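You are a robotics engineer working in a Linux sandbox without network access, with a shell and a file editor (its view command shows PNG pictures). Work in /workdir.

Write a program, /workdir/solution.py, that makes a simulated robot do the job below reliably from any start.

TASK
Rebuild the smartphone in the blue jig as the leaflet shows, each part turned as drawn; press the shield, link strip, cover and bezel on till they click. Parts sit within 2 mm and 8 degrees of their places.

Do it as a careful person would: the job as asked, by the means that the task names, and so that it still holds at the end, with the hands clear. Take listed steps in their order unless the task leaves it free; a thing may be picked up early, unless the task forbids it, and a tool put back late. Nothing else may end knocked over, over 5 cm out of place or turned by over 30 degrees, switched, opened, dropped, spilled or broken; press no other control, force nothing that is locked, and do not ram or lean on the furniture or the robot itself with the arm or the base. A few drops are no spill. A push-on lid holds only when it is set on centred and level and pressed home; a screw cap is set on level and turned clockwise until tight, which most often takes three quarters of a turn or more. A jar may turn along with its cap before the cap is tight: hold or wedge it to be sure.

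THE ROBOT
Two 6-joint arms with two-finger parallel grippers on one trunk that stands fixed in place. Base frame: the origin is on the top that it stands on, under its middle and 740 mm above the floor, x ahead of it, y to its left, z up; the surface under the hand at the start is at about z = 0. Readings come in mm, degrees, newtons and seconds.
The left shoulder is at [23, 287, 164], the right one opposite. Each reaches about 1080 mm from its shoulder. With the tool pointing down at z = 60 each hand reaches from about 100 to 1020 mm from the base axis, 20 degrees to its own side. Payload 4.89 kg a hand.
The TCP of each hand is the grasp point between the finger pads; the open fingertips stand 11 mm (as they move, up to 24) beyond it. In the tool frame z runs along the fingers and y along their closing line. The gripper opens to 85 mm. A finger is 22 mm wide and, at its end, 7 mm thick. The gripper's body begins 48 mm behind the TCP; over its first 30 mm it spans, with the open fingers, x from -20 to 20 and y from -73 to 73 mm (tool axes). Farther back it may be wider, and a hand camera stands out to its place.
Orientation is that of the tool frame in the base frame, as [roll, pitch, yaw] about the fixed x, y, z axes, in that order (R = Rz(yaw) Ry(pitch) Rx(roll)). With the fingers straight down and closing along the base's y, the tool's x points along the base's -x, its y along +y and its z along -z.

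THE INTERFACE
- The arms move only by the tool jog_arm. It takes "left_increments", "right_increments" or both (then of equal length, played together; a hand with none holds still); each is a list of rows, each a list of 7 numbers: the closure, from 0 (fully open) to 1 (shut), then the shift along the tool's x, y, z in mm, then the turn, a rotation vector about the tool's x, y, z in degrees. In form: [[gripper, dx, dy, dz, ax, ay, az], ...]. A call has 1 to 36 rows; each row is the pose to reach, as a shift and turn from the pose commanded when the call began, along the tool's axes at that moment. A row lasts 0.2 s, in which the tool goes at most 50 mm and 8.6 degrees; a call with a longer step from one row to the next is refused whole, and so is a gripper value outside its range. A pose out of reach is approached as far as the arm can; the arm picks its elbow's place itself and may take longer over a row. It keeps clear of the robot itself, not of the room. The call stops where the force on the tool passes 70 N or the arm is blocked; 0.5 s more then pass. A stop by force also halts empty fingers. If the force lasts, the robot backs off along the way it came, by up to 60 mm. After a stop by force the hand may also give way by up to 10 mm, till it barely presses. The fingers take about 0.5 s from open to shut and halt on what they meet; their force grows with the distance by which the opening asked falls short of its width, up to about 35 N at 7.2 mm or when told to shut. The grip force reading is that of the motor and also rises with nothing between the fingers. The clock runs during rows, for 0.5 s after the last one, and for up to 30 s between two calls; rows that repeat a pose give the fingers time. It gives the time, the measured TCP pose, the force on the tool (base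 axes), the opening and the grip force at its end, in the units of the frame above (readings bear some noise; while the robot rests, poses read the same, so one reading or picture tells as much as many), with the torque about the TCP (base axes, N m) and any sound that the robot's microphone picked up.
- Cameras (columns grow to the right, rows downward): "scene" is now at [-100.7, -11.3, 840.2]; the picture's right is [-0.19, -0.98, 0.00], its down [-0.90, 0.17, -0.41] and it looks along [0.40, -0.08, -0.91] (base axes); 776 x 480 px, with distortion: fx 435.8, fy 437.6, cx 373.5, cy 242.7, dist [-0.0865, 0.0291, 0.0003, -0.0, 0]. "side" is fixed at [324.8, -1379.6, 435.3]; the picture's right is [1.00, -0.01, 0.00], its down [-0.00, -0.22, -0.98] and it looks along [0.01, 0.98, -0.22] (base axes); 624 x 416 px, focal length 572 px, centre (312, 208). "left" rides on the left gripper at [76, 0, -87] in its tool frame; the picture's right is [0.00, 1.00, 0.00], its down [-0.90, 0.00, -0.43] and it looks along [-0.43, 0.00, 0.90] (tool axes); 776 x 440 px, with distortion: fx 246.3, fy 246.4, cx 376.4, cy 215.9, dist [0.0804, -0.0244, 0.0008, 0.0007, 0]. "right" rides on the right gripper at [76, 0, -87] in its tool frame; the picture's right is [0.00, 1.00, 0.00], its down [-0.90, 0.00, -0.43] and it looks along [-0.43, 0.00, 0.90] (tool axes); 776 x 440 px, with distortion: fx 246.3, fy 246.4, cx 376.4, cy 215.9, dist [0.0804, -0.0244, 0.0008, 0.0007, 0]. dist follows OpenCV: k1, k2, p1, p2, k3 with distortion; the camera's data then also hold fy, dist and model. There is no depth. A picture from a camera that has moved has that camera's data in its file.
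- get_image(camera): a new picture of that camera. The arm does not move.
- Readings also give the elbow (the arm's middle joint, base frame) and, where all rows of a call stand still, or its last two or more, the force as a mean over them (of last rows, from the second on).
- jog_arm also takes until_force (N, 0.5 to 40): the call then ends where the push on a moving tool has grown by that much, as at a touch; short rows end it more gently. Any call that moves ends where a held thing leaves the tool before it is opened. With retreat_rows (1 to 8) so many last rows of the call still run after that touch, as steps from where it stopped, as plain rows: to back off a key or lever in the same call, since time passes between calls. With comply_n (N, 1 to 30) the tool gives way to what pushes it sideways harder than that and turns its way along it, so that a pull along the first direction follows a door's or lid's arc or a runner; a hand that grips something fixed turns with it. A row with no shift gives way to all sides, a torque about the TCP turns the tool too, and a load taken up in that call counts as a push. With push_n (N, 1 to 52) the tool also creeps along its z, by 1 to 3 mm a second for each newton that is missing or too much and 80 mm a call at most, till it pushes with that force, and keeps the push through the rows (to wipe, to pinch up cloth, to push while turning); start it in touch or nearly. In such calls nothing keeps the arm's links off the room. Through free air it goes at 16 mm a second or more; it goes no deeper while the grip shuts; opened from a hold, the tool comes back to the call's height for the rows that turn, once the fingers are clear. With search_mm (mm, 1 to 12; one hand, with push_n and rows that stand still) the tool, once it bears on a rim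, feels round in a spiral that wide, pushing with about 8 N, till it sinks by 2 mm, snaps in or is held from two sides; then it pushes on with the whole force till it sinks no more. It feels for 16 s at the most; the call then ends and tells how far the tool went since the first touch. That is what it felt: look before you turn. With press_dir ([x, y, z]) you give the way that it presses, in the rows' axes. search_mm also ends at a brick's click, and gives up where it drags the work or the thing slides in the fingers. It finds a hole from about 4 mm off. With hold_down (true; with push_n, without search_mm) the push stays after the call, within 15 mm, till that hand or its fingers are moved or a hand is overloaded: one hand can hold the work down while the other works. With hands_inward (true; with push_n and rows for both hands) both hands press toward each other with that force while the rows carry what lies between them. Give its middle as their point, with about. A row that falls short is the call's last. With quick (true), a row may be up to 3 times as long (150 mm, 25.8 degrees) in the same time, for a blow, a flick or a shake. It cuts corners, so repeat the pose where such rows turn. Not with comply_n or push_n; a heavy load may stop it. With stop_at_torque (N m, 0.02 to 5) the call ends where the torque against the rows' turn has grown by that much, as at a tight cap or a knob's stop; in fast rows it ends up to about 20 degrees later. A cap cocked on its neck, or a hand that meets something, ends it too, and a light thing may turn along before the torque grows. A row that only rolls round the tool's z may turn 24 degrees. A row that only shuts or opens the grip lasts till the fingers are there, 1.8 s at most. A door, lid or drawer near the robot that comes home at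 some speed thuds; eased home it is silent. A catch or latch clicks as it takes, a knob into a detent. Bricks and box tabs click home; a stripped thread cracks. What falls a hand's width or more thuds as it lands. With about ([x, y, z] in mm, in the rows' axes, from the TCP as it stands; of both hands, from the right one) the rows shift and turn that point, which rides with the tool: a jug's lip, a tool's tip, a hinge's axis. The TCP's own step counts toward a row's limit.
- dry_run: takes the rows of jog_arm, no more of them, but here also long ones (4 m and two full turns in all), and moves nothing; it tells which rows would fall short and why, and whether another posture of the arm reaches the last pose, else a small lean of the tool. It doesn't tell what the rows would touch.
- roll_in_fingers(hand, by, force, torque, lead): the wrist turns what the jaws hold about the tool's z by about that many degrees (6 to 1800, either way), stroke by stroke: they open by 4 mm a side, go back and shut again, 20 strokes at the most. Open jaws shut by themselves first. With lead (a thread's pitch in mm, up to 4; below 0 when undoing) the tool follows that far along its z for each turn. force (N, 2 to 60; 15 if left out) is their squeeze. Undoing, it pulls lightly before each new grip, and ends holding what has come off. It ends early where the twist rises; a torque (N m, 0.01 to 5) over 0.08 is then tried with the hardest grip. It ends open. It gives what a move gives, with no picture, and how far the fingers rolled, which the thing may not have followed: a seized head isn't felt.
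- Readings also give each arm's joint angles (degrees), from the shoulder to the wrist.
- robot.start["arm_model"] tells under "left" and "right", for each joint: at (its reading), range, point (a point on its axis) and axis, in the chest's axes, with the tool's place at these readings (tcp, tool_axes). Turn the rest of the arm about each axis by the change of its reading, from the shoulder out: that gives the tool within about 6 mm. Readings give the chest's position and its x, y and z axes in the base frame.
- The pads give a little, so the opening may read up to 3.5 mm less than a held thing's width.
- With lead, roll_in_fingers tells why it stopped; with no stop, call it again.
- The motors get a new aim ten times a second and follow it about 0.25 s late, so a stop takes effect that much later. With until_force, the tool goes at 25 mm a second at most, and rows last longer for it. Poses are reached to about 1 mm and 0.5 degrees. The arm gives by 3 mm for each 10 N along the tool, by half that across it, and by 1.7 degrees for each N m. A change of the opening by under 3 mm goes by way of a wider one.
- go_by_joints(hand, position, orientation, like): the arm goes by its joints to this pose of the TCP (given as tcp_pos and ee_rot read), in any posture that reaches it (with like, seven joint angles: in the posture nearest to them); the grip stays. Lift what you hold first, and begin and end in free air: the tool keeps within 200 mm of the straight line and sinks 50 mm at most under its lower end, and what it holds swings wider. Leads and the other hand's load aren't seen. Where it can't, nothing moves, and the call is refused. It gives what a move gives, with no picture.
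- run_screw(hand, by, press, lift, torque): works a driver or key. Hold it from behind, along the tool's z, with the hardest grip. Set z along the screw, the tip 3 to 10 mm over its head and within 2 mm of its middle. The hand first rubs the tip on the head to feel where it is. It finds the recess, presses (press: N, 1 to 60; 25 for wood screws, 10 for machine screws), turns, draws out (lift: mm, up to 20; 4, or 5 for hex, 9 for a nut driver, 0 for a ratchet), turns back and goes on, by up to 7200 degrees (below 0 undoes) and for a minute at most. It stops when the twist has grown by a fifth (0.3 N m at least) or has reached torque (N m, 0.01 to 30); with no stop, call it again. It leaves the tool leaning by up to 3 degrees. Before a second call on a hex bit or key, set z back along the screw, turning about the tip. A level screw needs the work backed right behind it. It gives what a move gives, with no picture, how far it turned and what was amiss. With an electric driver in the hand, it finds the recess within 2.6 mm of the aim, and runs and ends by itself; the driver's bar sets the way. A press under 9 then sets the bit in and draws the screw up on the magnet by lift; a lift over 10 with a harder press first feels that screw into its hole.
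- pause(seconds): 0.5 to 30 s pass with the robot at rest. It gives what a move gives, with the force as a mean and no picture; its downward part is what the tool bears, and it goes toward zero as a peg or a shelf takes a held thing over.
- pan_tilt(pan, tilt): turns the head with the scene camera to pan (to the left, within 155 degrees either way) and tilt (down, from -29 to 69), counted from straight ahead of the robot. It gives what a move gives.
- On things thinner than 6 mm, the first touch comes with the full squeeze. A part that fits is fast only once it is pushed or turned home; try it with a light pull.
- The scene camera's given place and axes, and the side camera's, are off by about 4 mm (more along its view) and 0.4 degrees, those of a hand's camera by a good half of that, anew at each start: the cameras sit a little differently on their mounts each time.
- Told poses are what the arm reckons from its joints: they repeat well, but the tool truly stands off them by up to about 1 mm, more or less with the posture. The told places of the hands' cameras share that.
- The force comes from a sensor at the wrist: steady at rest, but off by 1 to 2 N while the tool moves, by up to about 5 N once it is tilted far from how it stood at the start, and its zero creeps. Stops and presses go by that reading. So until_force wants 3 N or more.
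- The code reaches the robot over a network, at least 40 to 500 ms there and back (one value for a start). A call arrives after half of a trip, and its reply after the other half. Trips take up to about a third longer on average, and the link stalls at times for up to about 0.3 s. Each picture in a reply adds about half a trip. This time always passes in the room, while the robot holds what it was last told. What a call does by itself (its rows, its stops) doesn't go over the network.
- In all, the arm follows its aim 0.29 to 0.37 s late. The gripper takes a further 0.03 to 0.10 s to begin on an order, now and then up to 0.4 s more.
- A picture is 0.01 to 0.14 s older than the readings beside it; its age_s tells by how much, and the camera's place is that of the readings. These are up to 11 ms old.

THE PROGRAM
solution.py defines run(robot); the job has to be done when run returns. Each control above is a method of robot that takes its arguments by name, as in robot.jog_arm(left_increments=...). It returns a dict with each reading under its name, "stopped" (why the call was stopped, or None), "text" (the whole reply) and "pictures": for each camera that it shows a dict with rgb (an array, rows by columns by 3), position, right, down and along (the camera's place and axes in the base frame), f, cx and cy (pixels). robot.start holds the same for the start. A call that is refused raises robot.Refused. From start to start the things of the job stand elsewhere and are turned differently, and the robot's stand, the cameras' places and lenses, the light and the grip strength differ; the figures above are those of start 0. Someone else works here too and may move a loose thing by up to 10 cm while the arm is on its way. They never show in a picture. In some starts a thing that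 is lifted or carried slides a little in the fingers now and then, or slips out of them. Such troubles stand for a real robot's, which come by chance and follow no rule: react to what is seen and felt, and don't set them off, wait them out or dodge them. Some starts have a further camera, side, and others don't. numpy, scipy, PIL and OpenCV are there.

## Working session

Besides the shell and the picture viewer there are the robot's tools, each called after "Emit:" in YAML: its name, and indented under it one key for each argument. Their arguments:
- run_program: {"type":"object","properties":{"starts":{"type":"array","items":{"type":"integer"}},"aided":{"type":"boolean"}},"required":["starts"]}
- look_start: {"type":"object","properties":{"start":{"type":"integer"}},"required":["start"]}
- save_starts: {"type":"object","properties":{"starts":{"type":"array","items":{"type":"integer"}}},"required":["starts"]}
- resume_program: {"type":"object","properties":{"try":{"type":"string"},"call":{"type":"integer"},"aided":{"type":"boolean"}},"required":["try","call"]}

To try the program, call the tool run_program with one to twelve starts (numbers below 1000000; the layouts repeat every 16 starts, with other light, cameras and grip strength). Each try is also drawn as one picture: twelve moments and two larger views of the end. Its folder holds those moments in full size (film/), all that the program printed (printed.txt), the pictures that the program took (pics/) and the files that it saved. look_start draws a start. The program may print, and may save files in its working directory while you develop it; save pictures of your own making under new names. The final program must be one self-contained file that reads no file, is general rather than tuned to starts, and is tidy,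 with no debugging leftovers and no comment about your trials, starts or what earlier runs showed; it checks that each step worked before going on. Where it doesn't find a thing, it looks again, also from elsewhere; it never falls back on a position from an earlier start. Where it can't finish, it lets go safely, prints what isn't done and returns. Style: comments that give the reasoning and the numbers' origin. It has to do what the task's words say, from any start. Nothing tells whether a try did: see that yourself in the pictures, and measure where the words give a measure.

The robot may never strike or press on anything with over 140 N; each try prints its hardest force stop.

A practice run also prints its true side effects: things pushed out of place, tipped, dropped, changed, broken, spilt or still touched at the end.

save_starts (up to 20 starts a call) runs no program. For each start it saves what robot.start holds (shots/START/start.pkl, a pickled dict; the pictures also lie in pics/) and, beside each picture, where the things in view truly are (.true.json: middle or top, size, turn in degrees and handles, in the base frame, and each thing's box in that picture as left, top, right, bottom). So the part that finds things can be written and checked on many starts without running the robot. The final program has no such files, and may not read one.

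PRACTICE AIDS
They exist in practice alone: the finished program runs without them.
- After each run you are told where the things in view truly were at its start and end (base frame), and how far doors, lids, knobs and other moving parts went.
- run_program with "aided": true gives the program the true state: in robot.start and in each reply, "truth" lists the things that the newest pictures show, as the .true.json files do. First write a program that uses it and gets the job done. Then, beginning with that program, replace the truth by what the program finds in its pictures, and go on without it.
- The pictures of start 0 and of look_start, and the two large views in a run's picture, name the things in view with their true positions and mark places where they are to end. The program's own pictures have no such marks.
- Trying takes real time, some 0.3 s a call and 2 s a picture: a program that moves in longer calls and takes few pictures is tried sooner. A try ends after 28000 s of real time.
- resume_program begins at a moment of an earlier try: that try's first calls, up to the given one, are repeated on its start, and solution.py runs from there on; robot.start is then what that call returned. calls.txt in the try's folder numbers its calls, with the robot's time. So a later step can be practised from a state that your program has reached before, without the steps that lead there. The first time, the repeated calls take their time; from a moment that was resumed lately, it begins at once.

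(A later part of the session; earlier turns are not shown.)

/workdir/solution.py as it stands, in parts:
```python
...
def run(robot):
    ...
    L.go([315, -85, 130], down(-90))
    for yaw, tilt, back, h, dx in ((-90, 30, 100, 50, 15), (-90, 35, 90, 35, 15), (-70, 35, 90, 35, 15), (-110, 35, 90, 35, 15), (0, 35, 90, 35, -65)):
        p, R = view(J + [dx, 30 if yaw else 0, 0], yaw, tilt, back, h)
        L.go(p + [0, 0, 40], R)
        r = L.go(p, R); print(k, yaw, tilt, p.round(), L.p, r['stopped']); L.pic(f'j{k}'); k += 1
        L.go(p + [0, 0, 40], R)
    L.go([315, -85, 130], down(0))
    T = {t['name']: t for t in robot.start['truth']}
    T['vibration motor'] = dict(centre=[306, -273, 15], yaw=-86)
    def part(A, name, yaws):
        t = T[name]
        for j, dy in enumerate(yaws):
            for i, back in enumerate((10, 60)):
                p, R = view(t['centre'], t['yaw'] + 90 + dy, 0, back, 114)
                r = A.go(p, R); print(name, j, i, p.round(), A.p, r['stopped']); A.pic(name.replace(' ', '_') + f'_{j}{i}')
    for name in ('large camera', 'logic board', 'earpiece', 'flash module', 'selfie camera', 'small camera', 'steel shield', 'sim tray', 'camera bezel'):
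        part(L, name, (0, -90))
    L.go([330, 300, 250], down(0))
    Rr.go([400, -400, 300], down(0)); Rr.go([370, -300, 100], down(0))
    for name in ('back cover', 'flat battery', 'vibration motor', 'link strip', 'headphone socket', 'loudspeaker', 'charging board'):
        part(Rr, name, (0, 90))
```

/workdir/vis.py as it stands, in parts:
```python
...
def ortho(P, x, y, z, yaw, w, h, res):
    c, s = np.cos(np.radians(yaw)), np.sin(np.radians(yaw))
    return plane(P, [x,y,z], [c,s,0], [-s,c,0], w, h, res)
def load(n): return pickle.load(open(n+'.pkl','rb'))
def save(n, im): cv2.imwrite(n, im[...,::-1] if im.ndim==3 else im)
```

View /workdir/tmp/a.png

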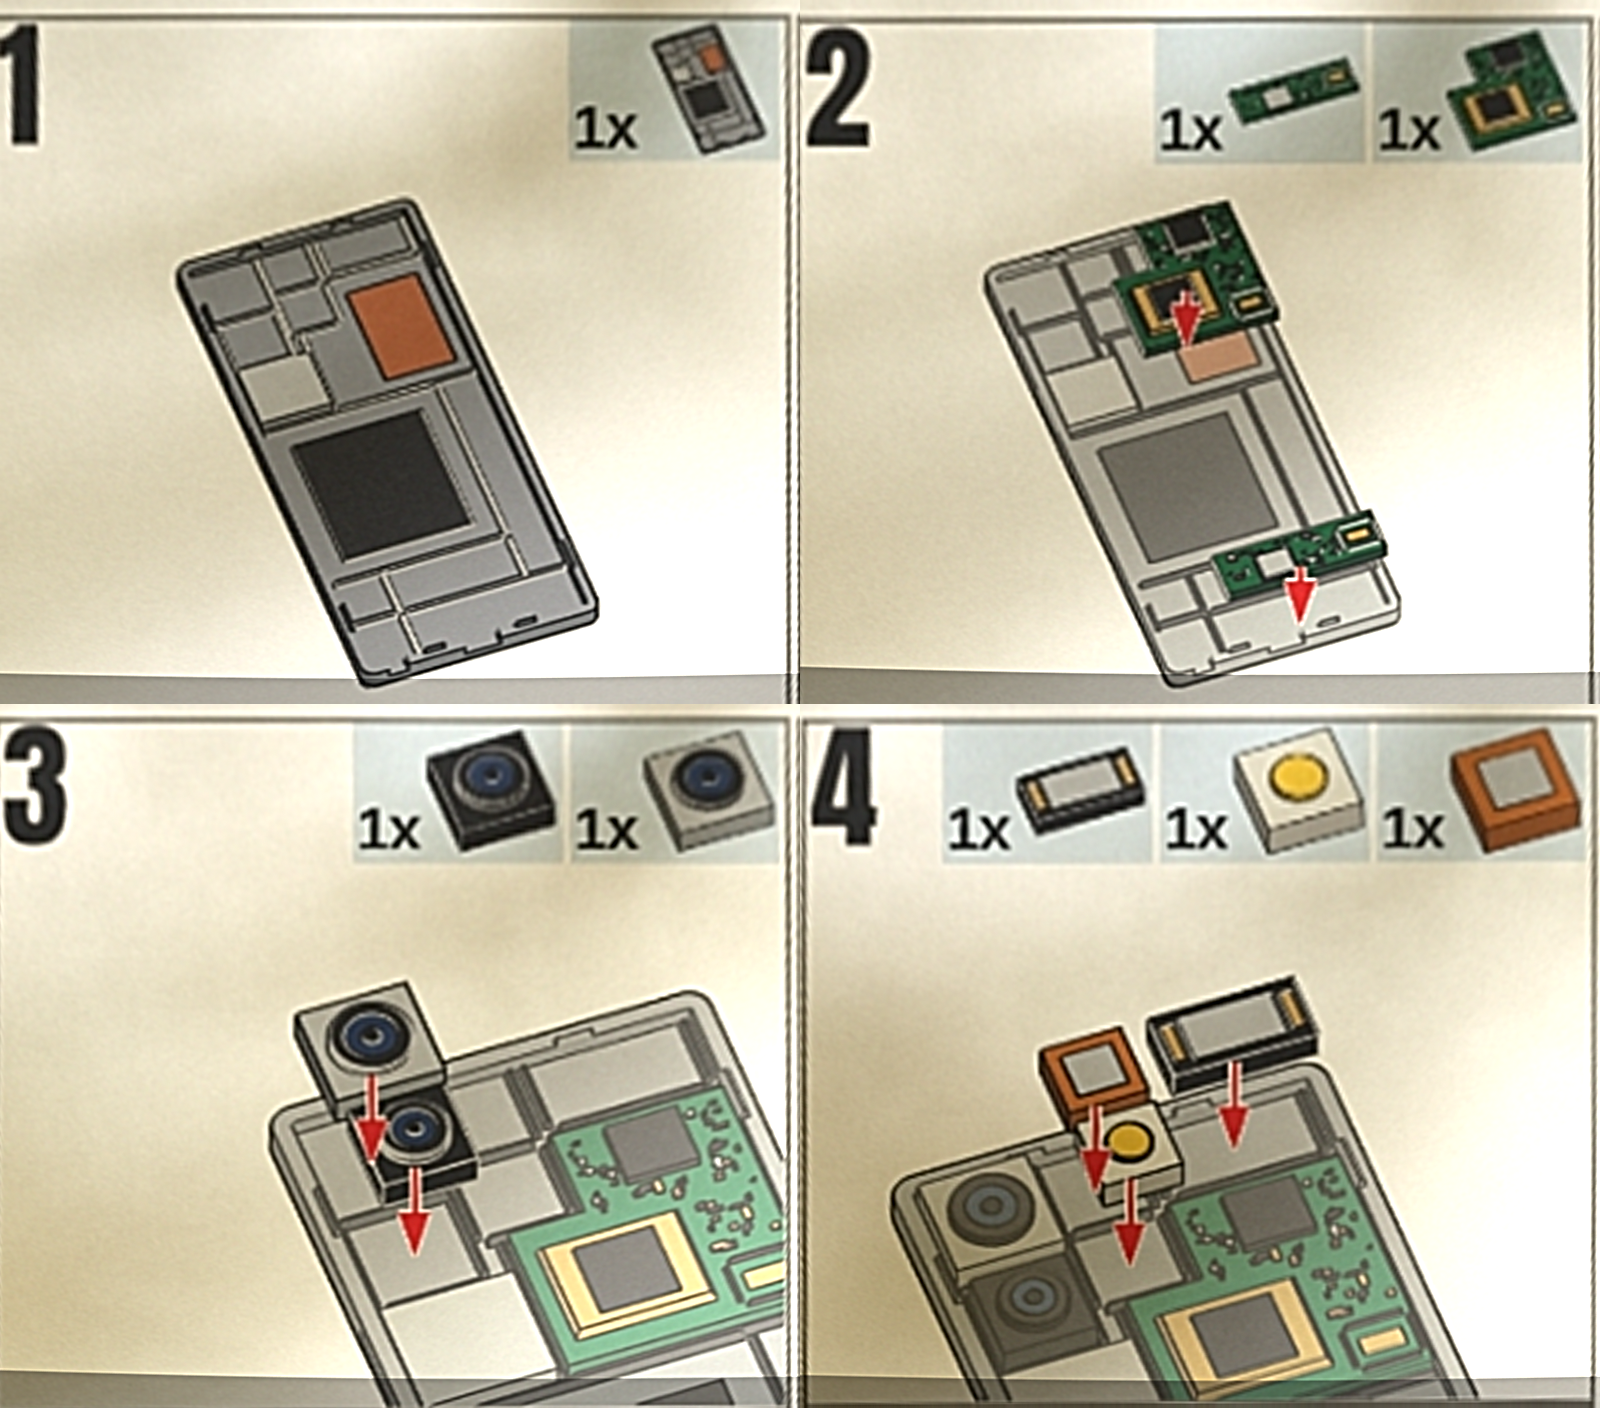

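View /workdir/tmp/b.png

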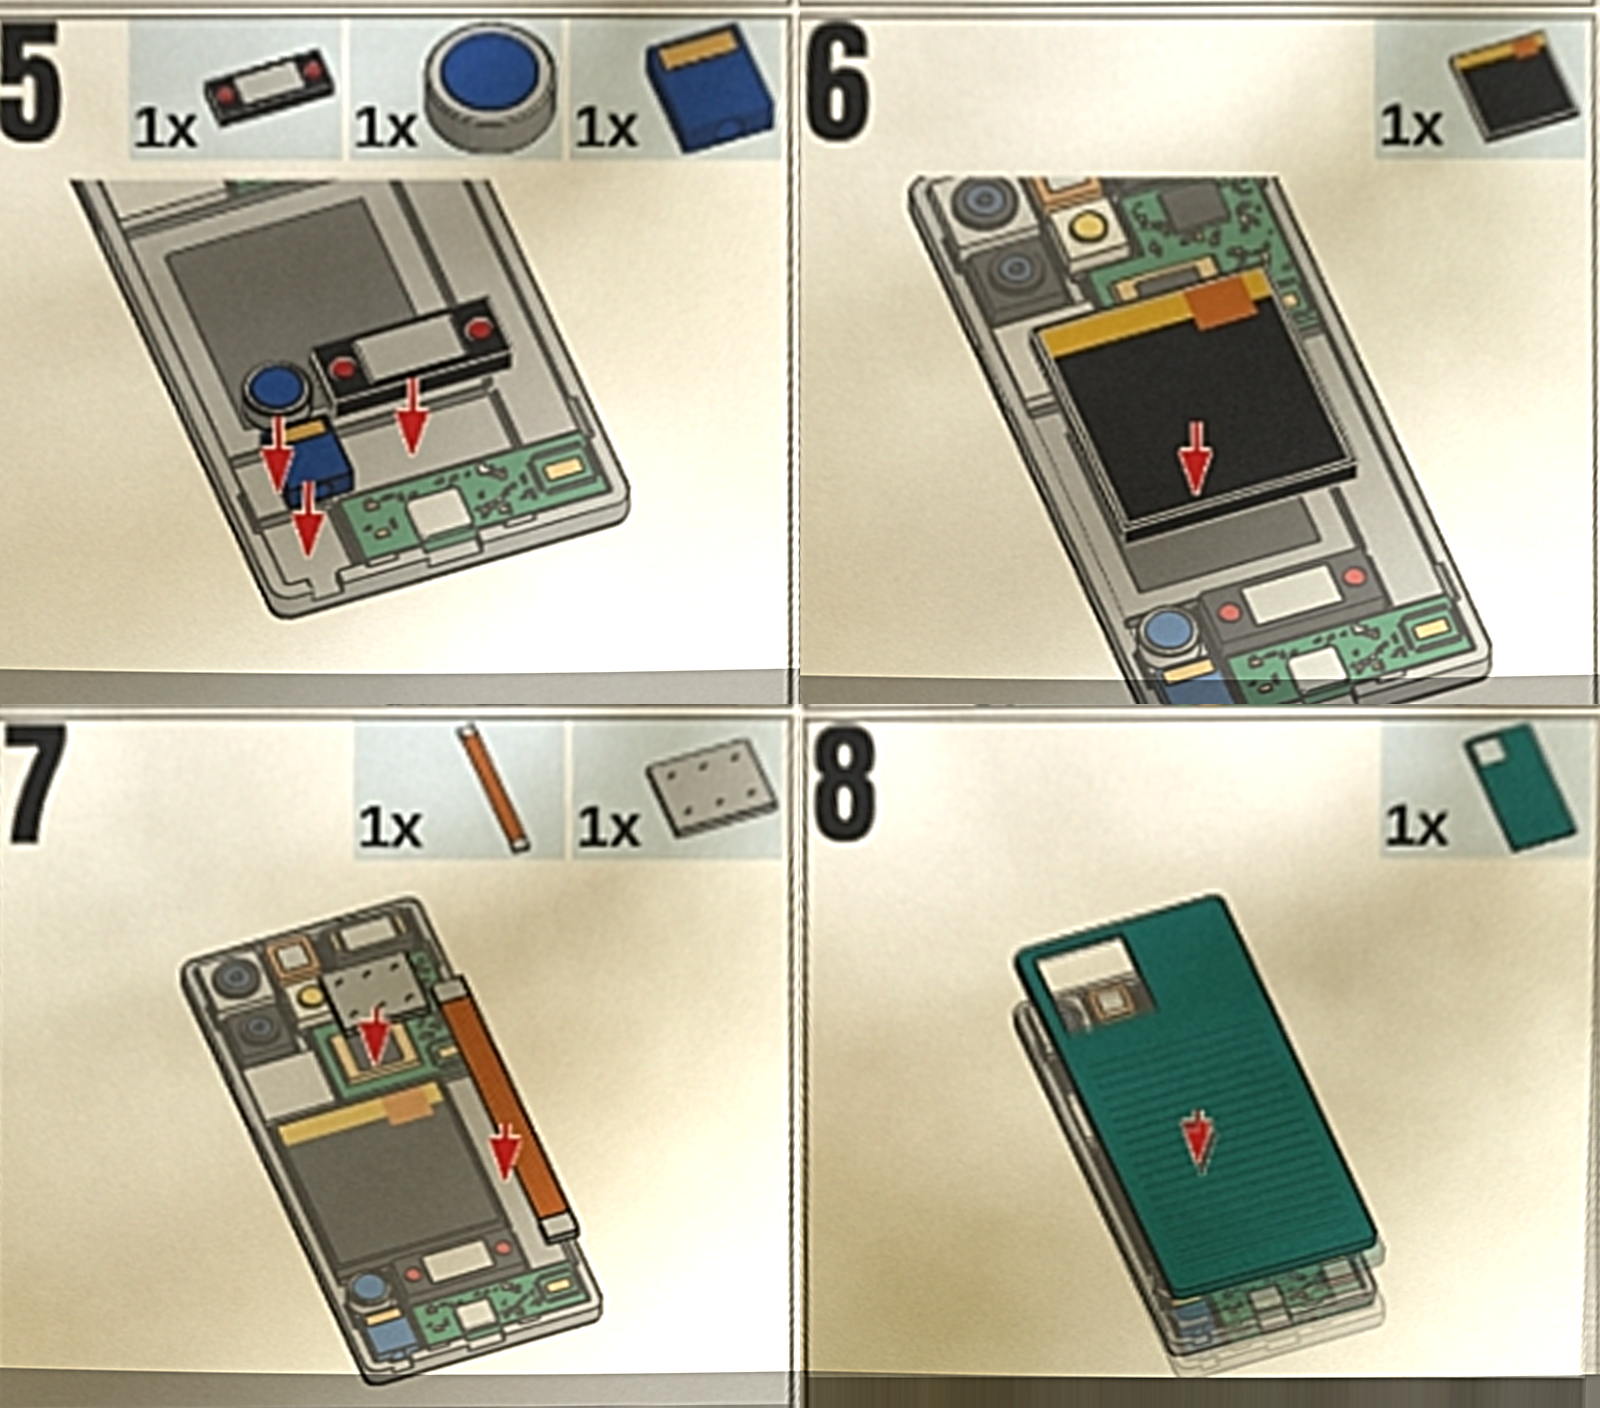

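View /workdir/tmp/c.png

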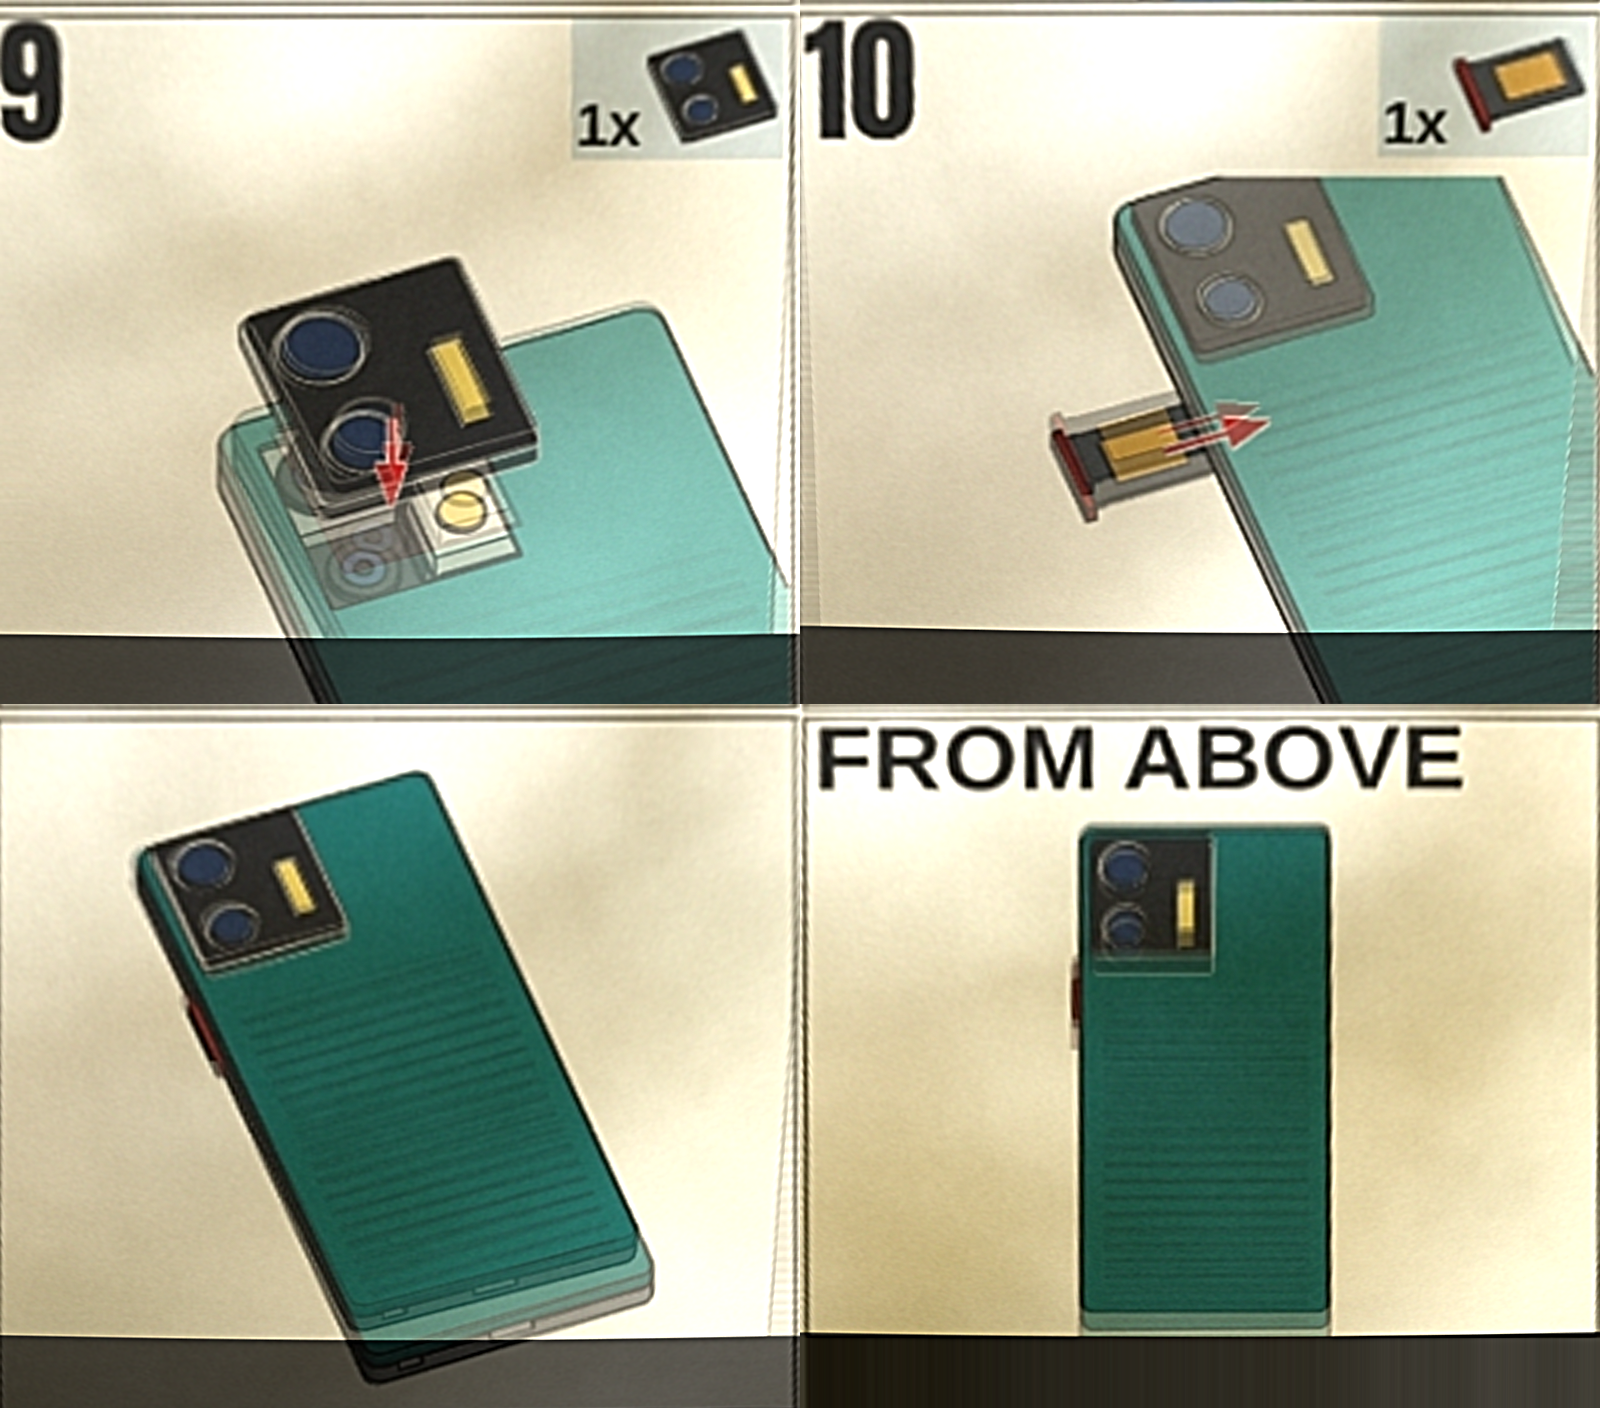

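```bash
cd /workdir; grep -E "^[0-9]+ " runs/003_start0/printed.txt | tail -12; python3 -c "
from vis import *
def g(k,x0,y0,w=400,h=200):
    a=load(f'runs/003_start0/j{k}')['P']['rgb'][::-1,::-1]
    a=cv2.resize(a[y0:y0+h,x0:x0+w],None,fx=4,fy=4,interpolation=cv2.INTER_CUBIC)
    return (255*(a/255.)**0.7).astype(np.uint8)
save('tmp/a.png',np.vstack([g(39,200,200,400,140),g(42,200,170,400,160)]))
"
```

```text
31 -135 0 [ 240. -125.   51.] [ 240.7 -124.3   50.7] None
32 -135 0 [ 300. -100.   51.] [300.  -99.9  51.3] None
33 -135 -20 [ 293. -107.   53.] [ 292.3 -107.4   53.2] None
34 -160 0 [ 297. -104.   51.] [ 297.  -104.1   50.3] None
35 -160 0 [ 227. -104.   51.] [ 227.2 -104.    51.4] None
36 -160 0 [295. -92.  51.] [295.7 -92.1  51.4] None
37 -160 -20 [285. -96.  53.] [284.9 -95.9  52.9] None
38 -90 30 [330. -64.  39.] [330.5 -64.6  39. ] None
39 -90 35 [330. -77.  33.] [330.8 -77.9  38.2] None
40 -70 35 [338. -76.  33.] [338.3 -76.   37.6] None
41 -110 35 [322. -76.  33.] [322.7 -75.8  37.6] None
42 0 35 [272. -85.  33.] [272.3 -85.2  33. ] None
```

View /workdir/tmp/a.png

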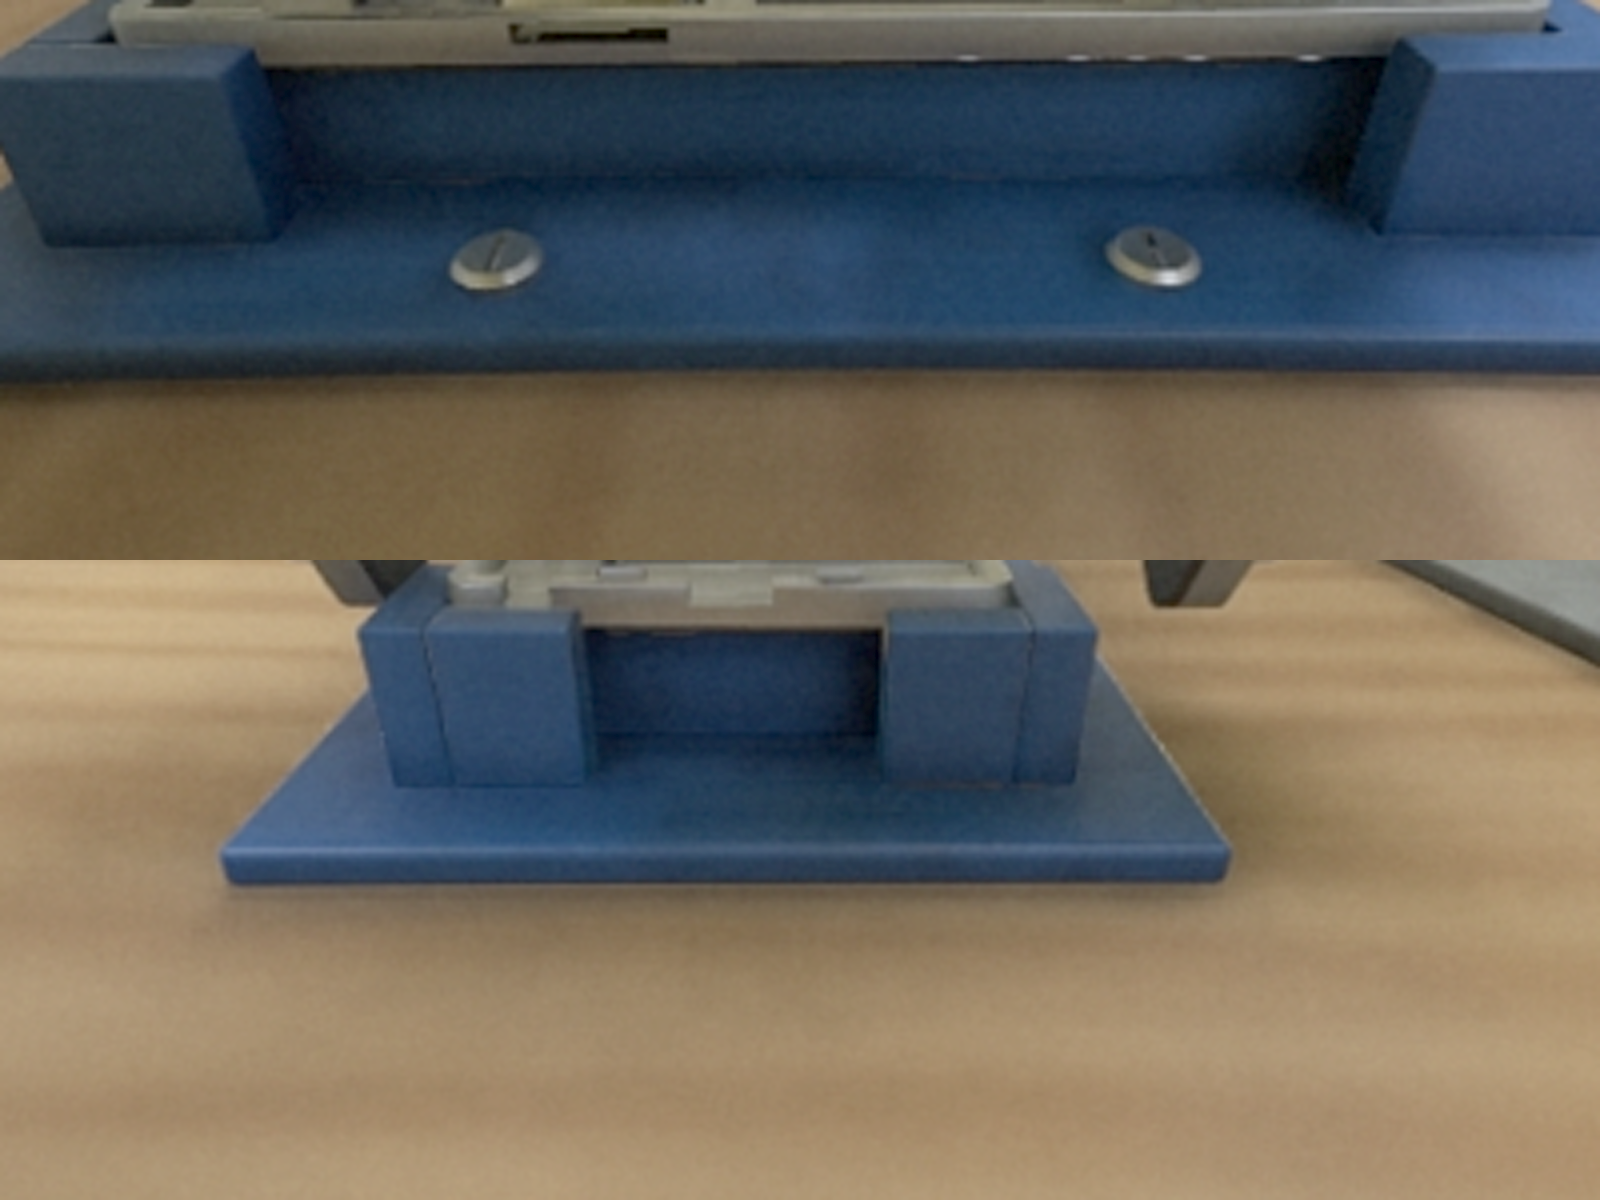

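```bash
cd /workdir; cat >> vis.py <<'EOF'
def grid(im, res, step=10, x0=0, y0=0, col=(255,255,0)):
    im=np.ascontiguousarray(im).copy(); h,w=im.shape[:2]
    for a in range(-200,201,step):
        x=int(round((w-1)/2+(a-x0)/res)); y=int(round((h-1)/2-(a-y0)/res))
        if 0<=x<w: cv2.line(im,(x,0),(x,10),col,1); cv2.putText(im,str(a),(x-10,22),0,0.4,col,1)
        if 0<=y<h: cv2.line(im,(0,y),(10,y),col,1); cv2.putText(im,str(a),(12,y+4),0,0.4,col,1)
    return im
def gam(a,g=0.7): return (255*(np.clip(a,0,255)/255.)**g).astype(np.uint8)
EOF
python3 -c "
from vis import *
I=[grid(gam(ortho(load(f'runs/003_start0/j{k}')['P'],315,-85,25.5,-90,100,180,0.2)),0.2) for k in (3,13,28)]
save('tmp/a.png',np.hstack(I))
"
```

```text
(no output)
```

View /workdir/tmp/a.png

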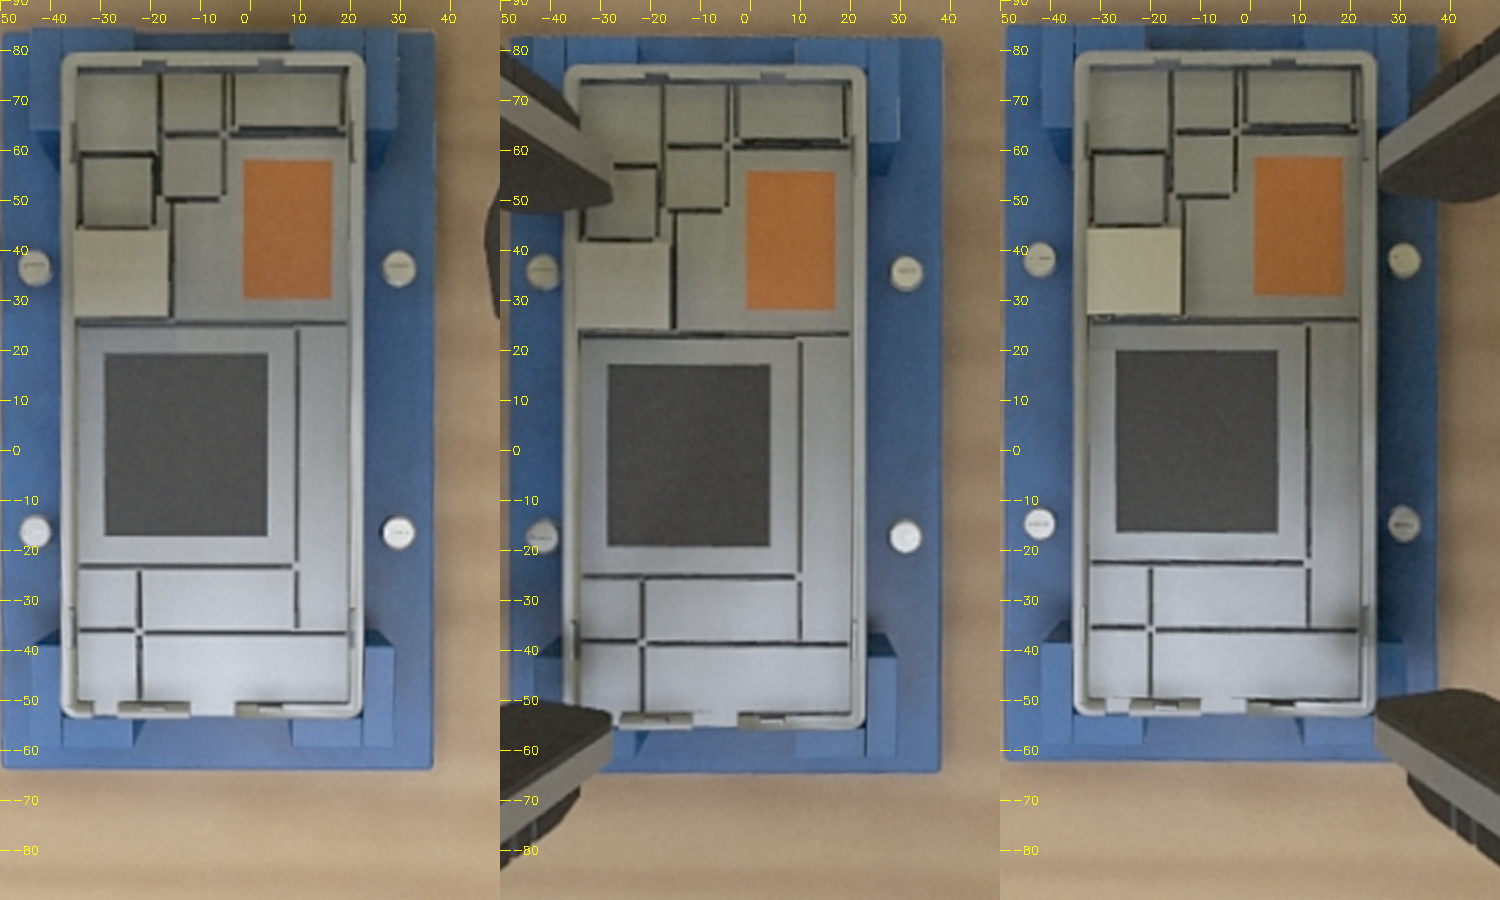

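```bash
cd /workdir; cat > t3.py <<'EOF'
from vis import *
import json
T={t['name']:t for t in json.load(open('shots/0/pics/000_scene.true.json'))['things']}
T['vibration motor'] = dict(centre=[306, -273, 15], yaw=-86,foot_top_z=[13,17])
rows=[]
for names in (['large camera','small camera','selfie camera','flash module'],['earpiece','vibration motor','headphone socket','steel shield']):
  for vs in (('00','01'),('11',)):
    pass
  row=[]
  for n in names:
    t=T[n]; col=[]
    for v in ('00','01'):
        P=load(f"runs/003_start0/{n.replace(' ','_')}_{v}")['P']
        col.append(grid(gam(ortho(P,*t['centre'][:2],t['foot_top_z'][1],t['yaw'],30,28 if v=='00' else 32,0.1)),0.1,5))
    row.append(np.vstack(col))
  rows.append(np.hstack(row))
save('tmp/a.png',np.vstack(rows))
EOF
python3 t3.py
```

```text
(no output)
```

View /workdir/tmp/a.png

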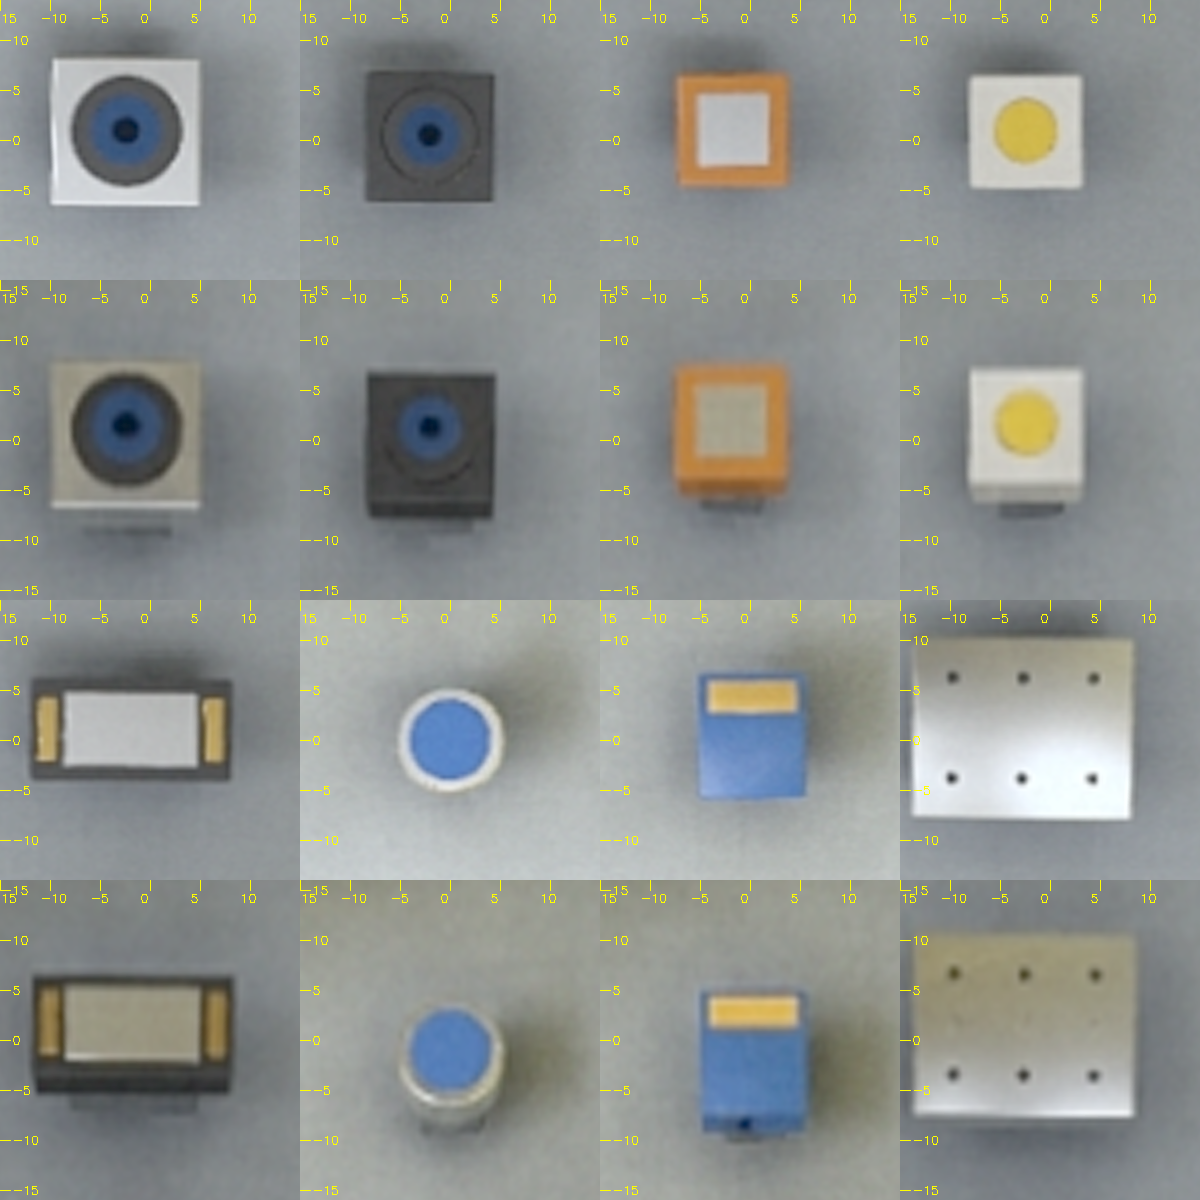

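```bash
cd /workdir; cat > t3.py <<'EOF'
from vis import *
import json
T={t['name']:t for t in json.load(open('shots/0/pics/000_scene.true.json'))['things']}
def o(n,v,w,h,res=0.125,dyaw=0,run='003',f=None):
    t=T[n];P=load(f or f"runs/003_start0/{n.replace(' ','_')}_{v}")['P']
    return grid(gam(ortho(P,*t['centre'][:2],t['foot_top_z'][1],t['yaw']+dyaw,w,h,res)),res,5 if res<0.15 else 10)
r1=np.hstack([o('logic board','00',50,46),o('logic board','11',50,46),o('camera bezel','00',45,46),o('camera bezel','11',45,46)])
r2=np.hstack([o('sim tray','00',35,28),o('sim tray','01',35,28),o('sim tray','11',35,28),o('loudspeaker','00',35,28),o('charging board','00',50,28,f='runs/002_start0/r3')])
r3=np.hstack([o('flat battery','00',70,70,0.2),o('back cover','10',150,70,0.2,90),np.zeros((350,420,3),np.uint8)])
r4=np.hstack([o('link strip','10',95,22,dyaw=90),o('link strip','11',95,22,dyaw=90)])
save('tmp/a.png',np.vstack([r1,r2,r3,r4]))
EOF
python3 t3.py
```

```text
(no output)
```

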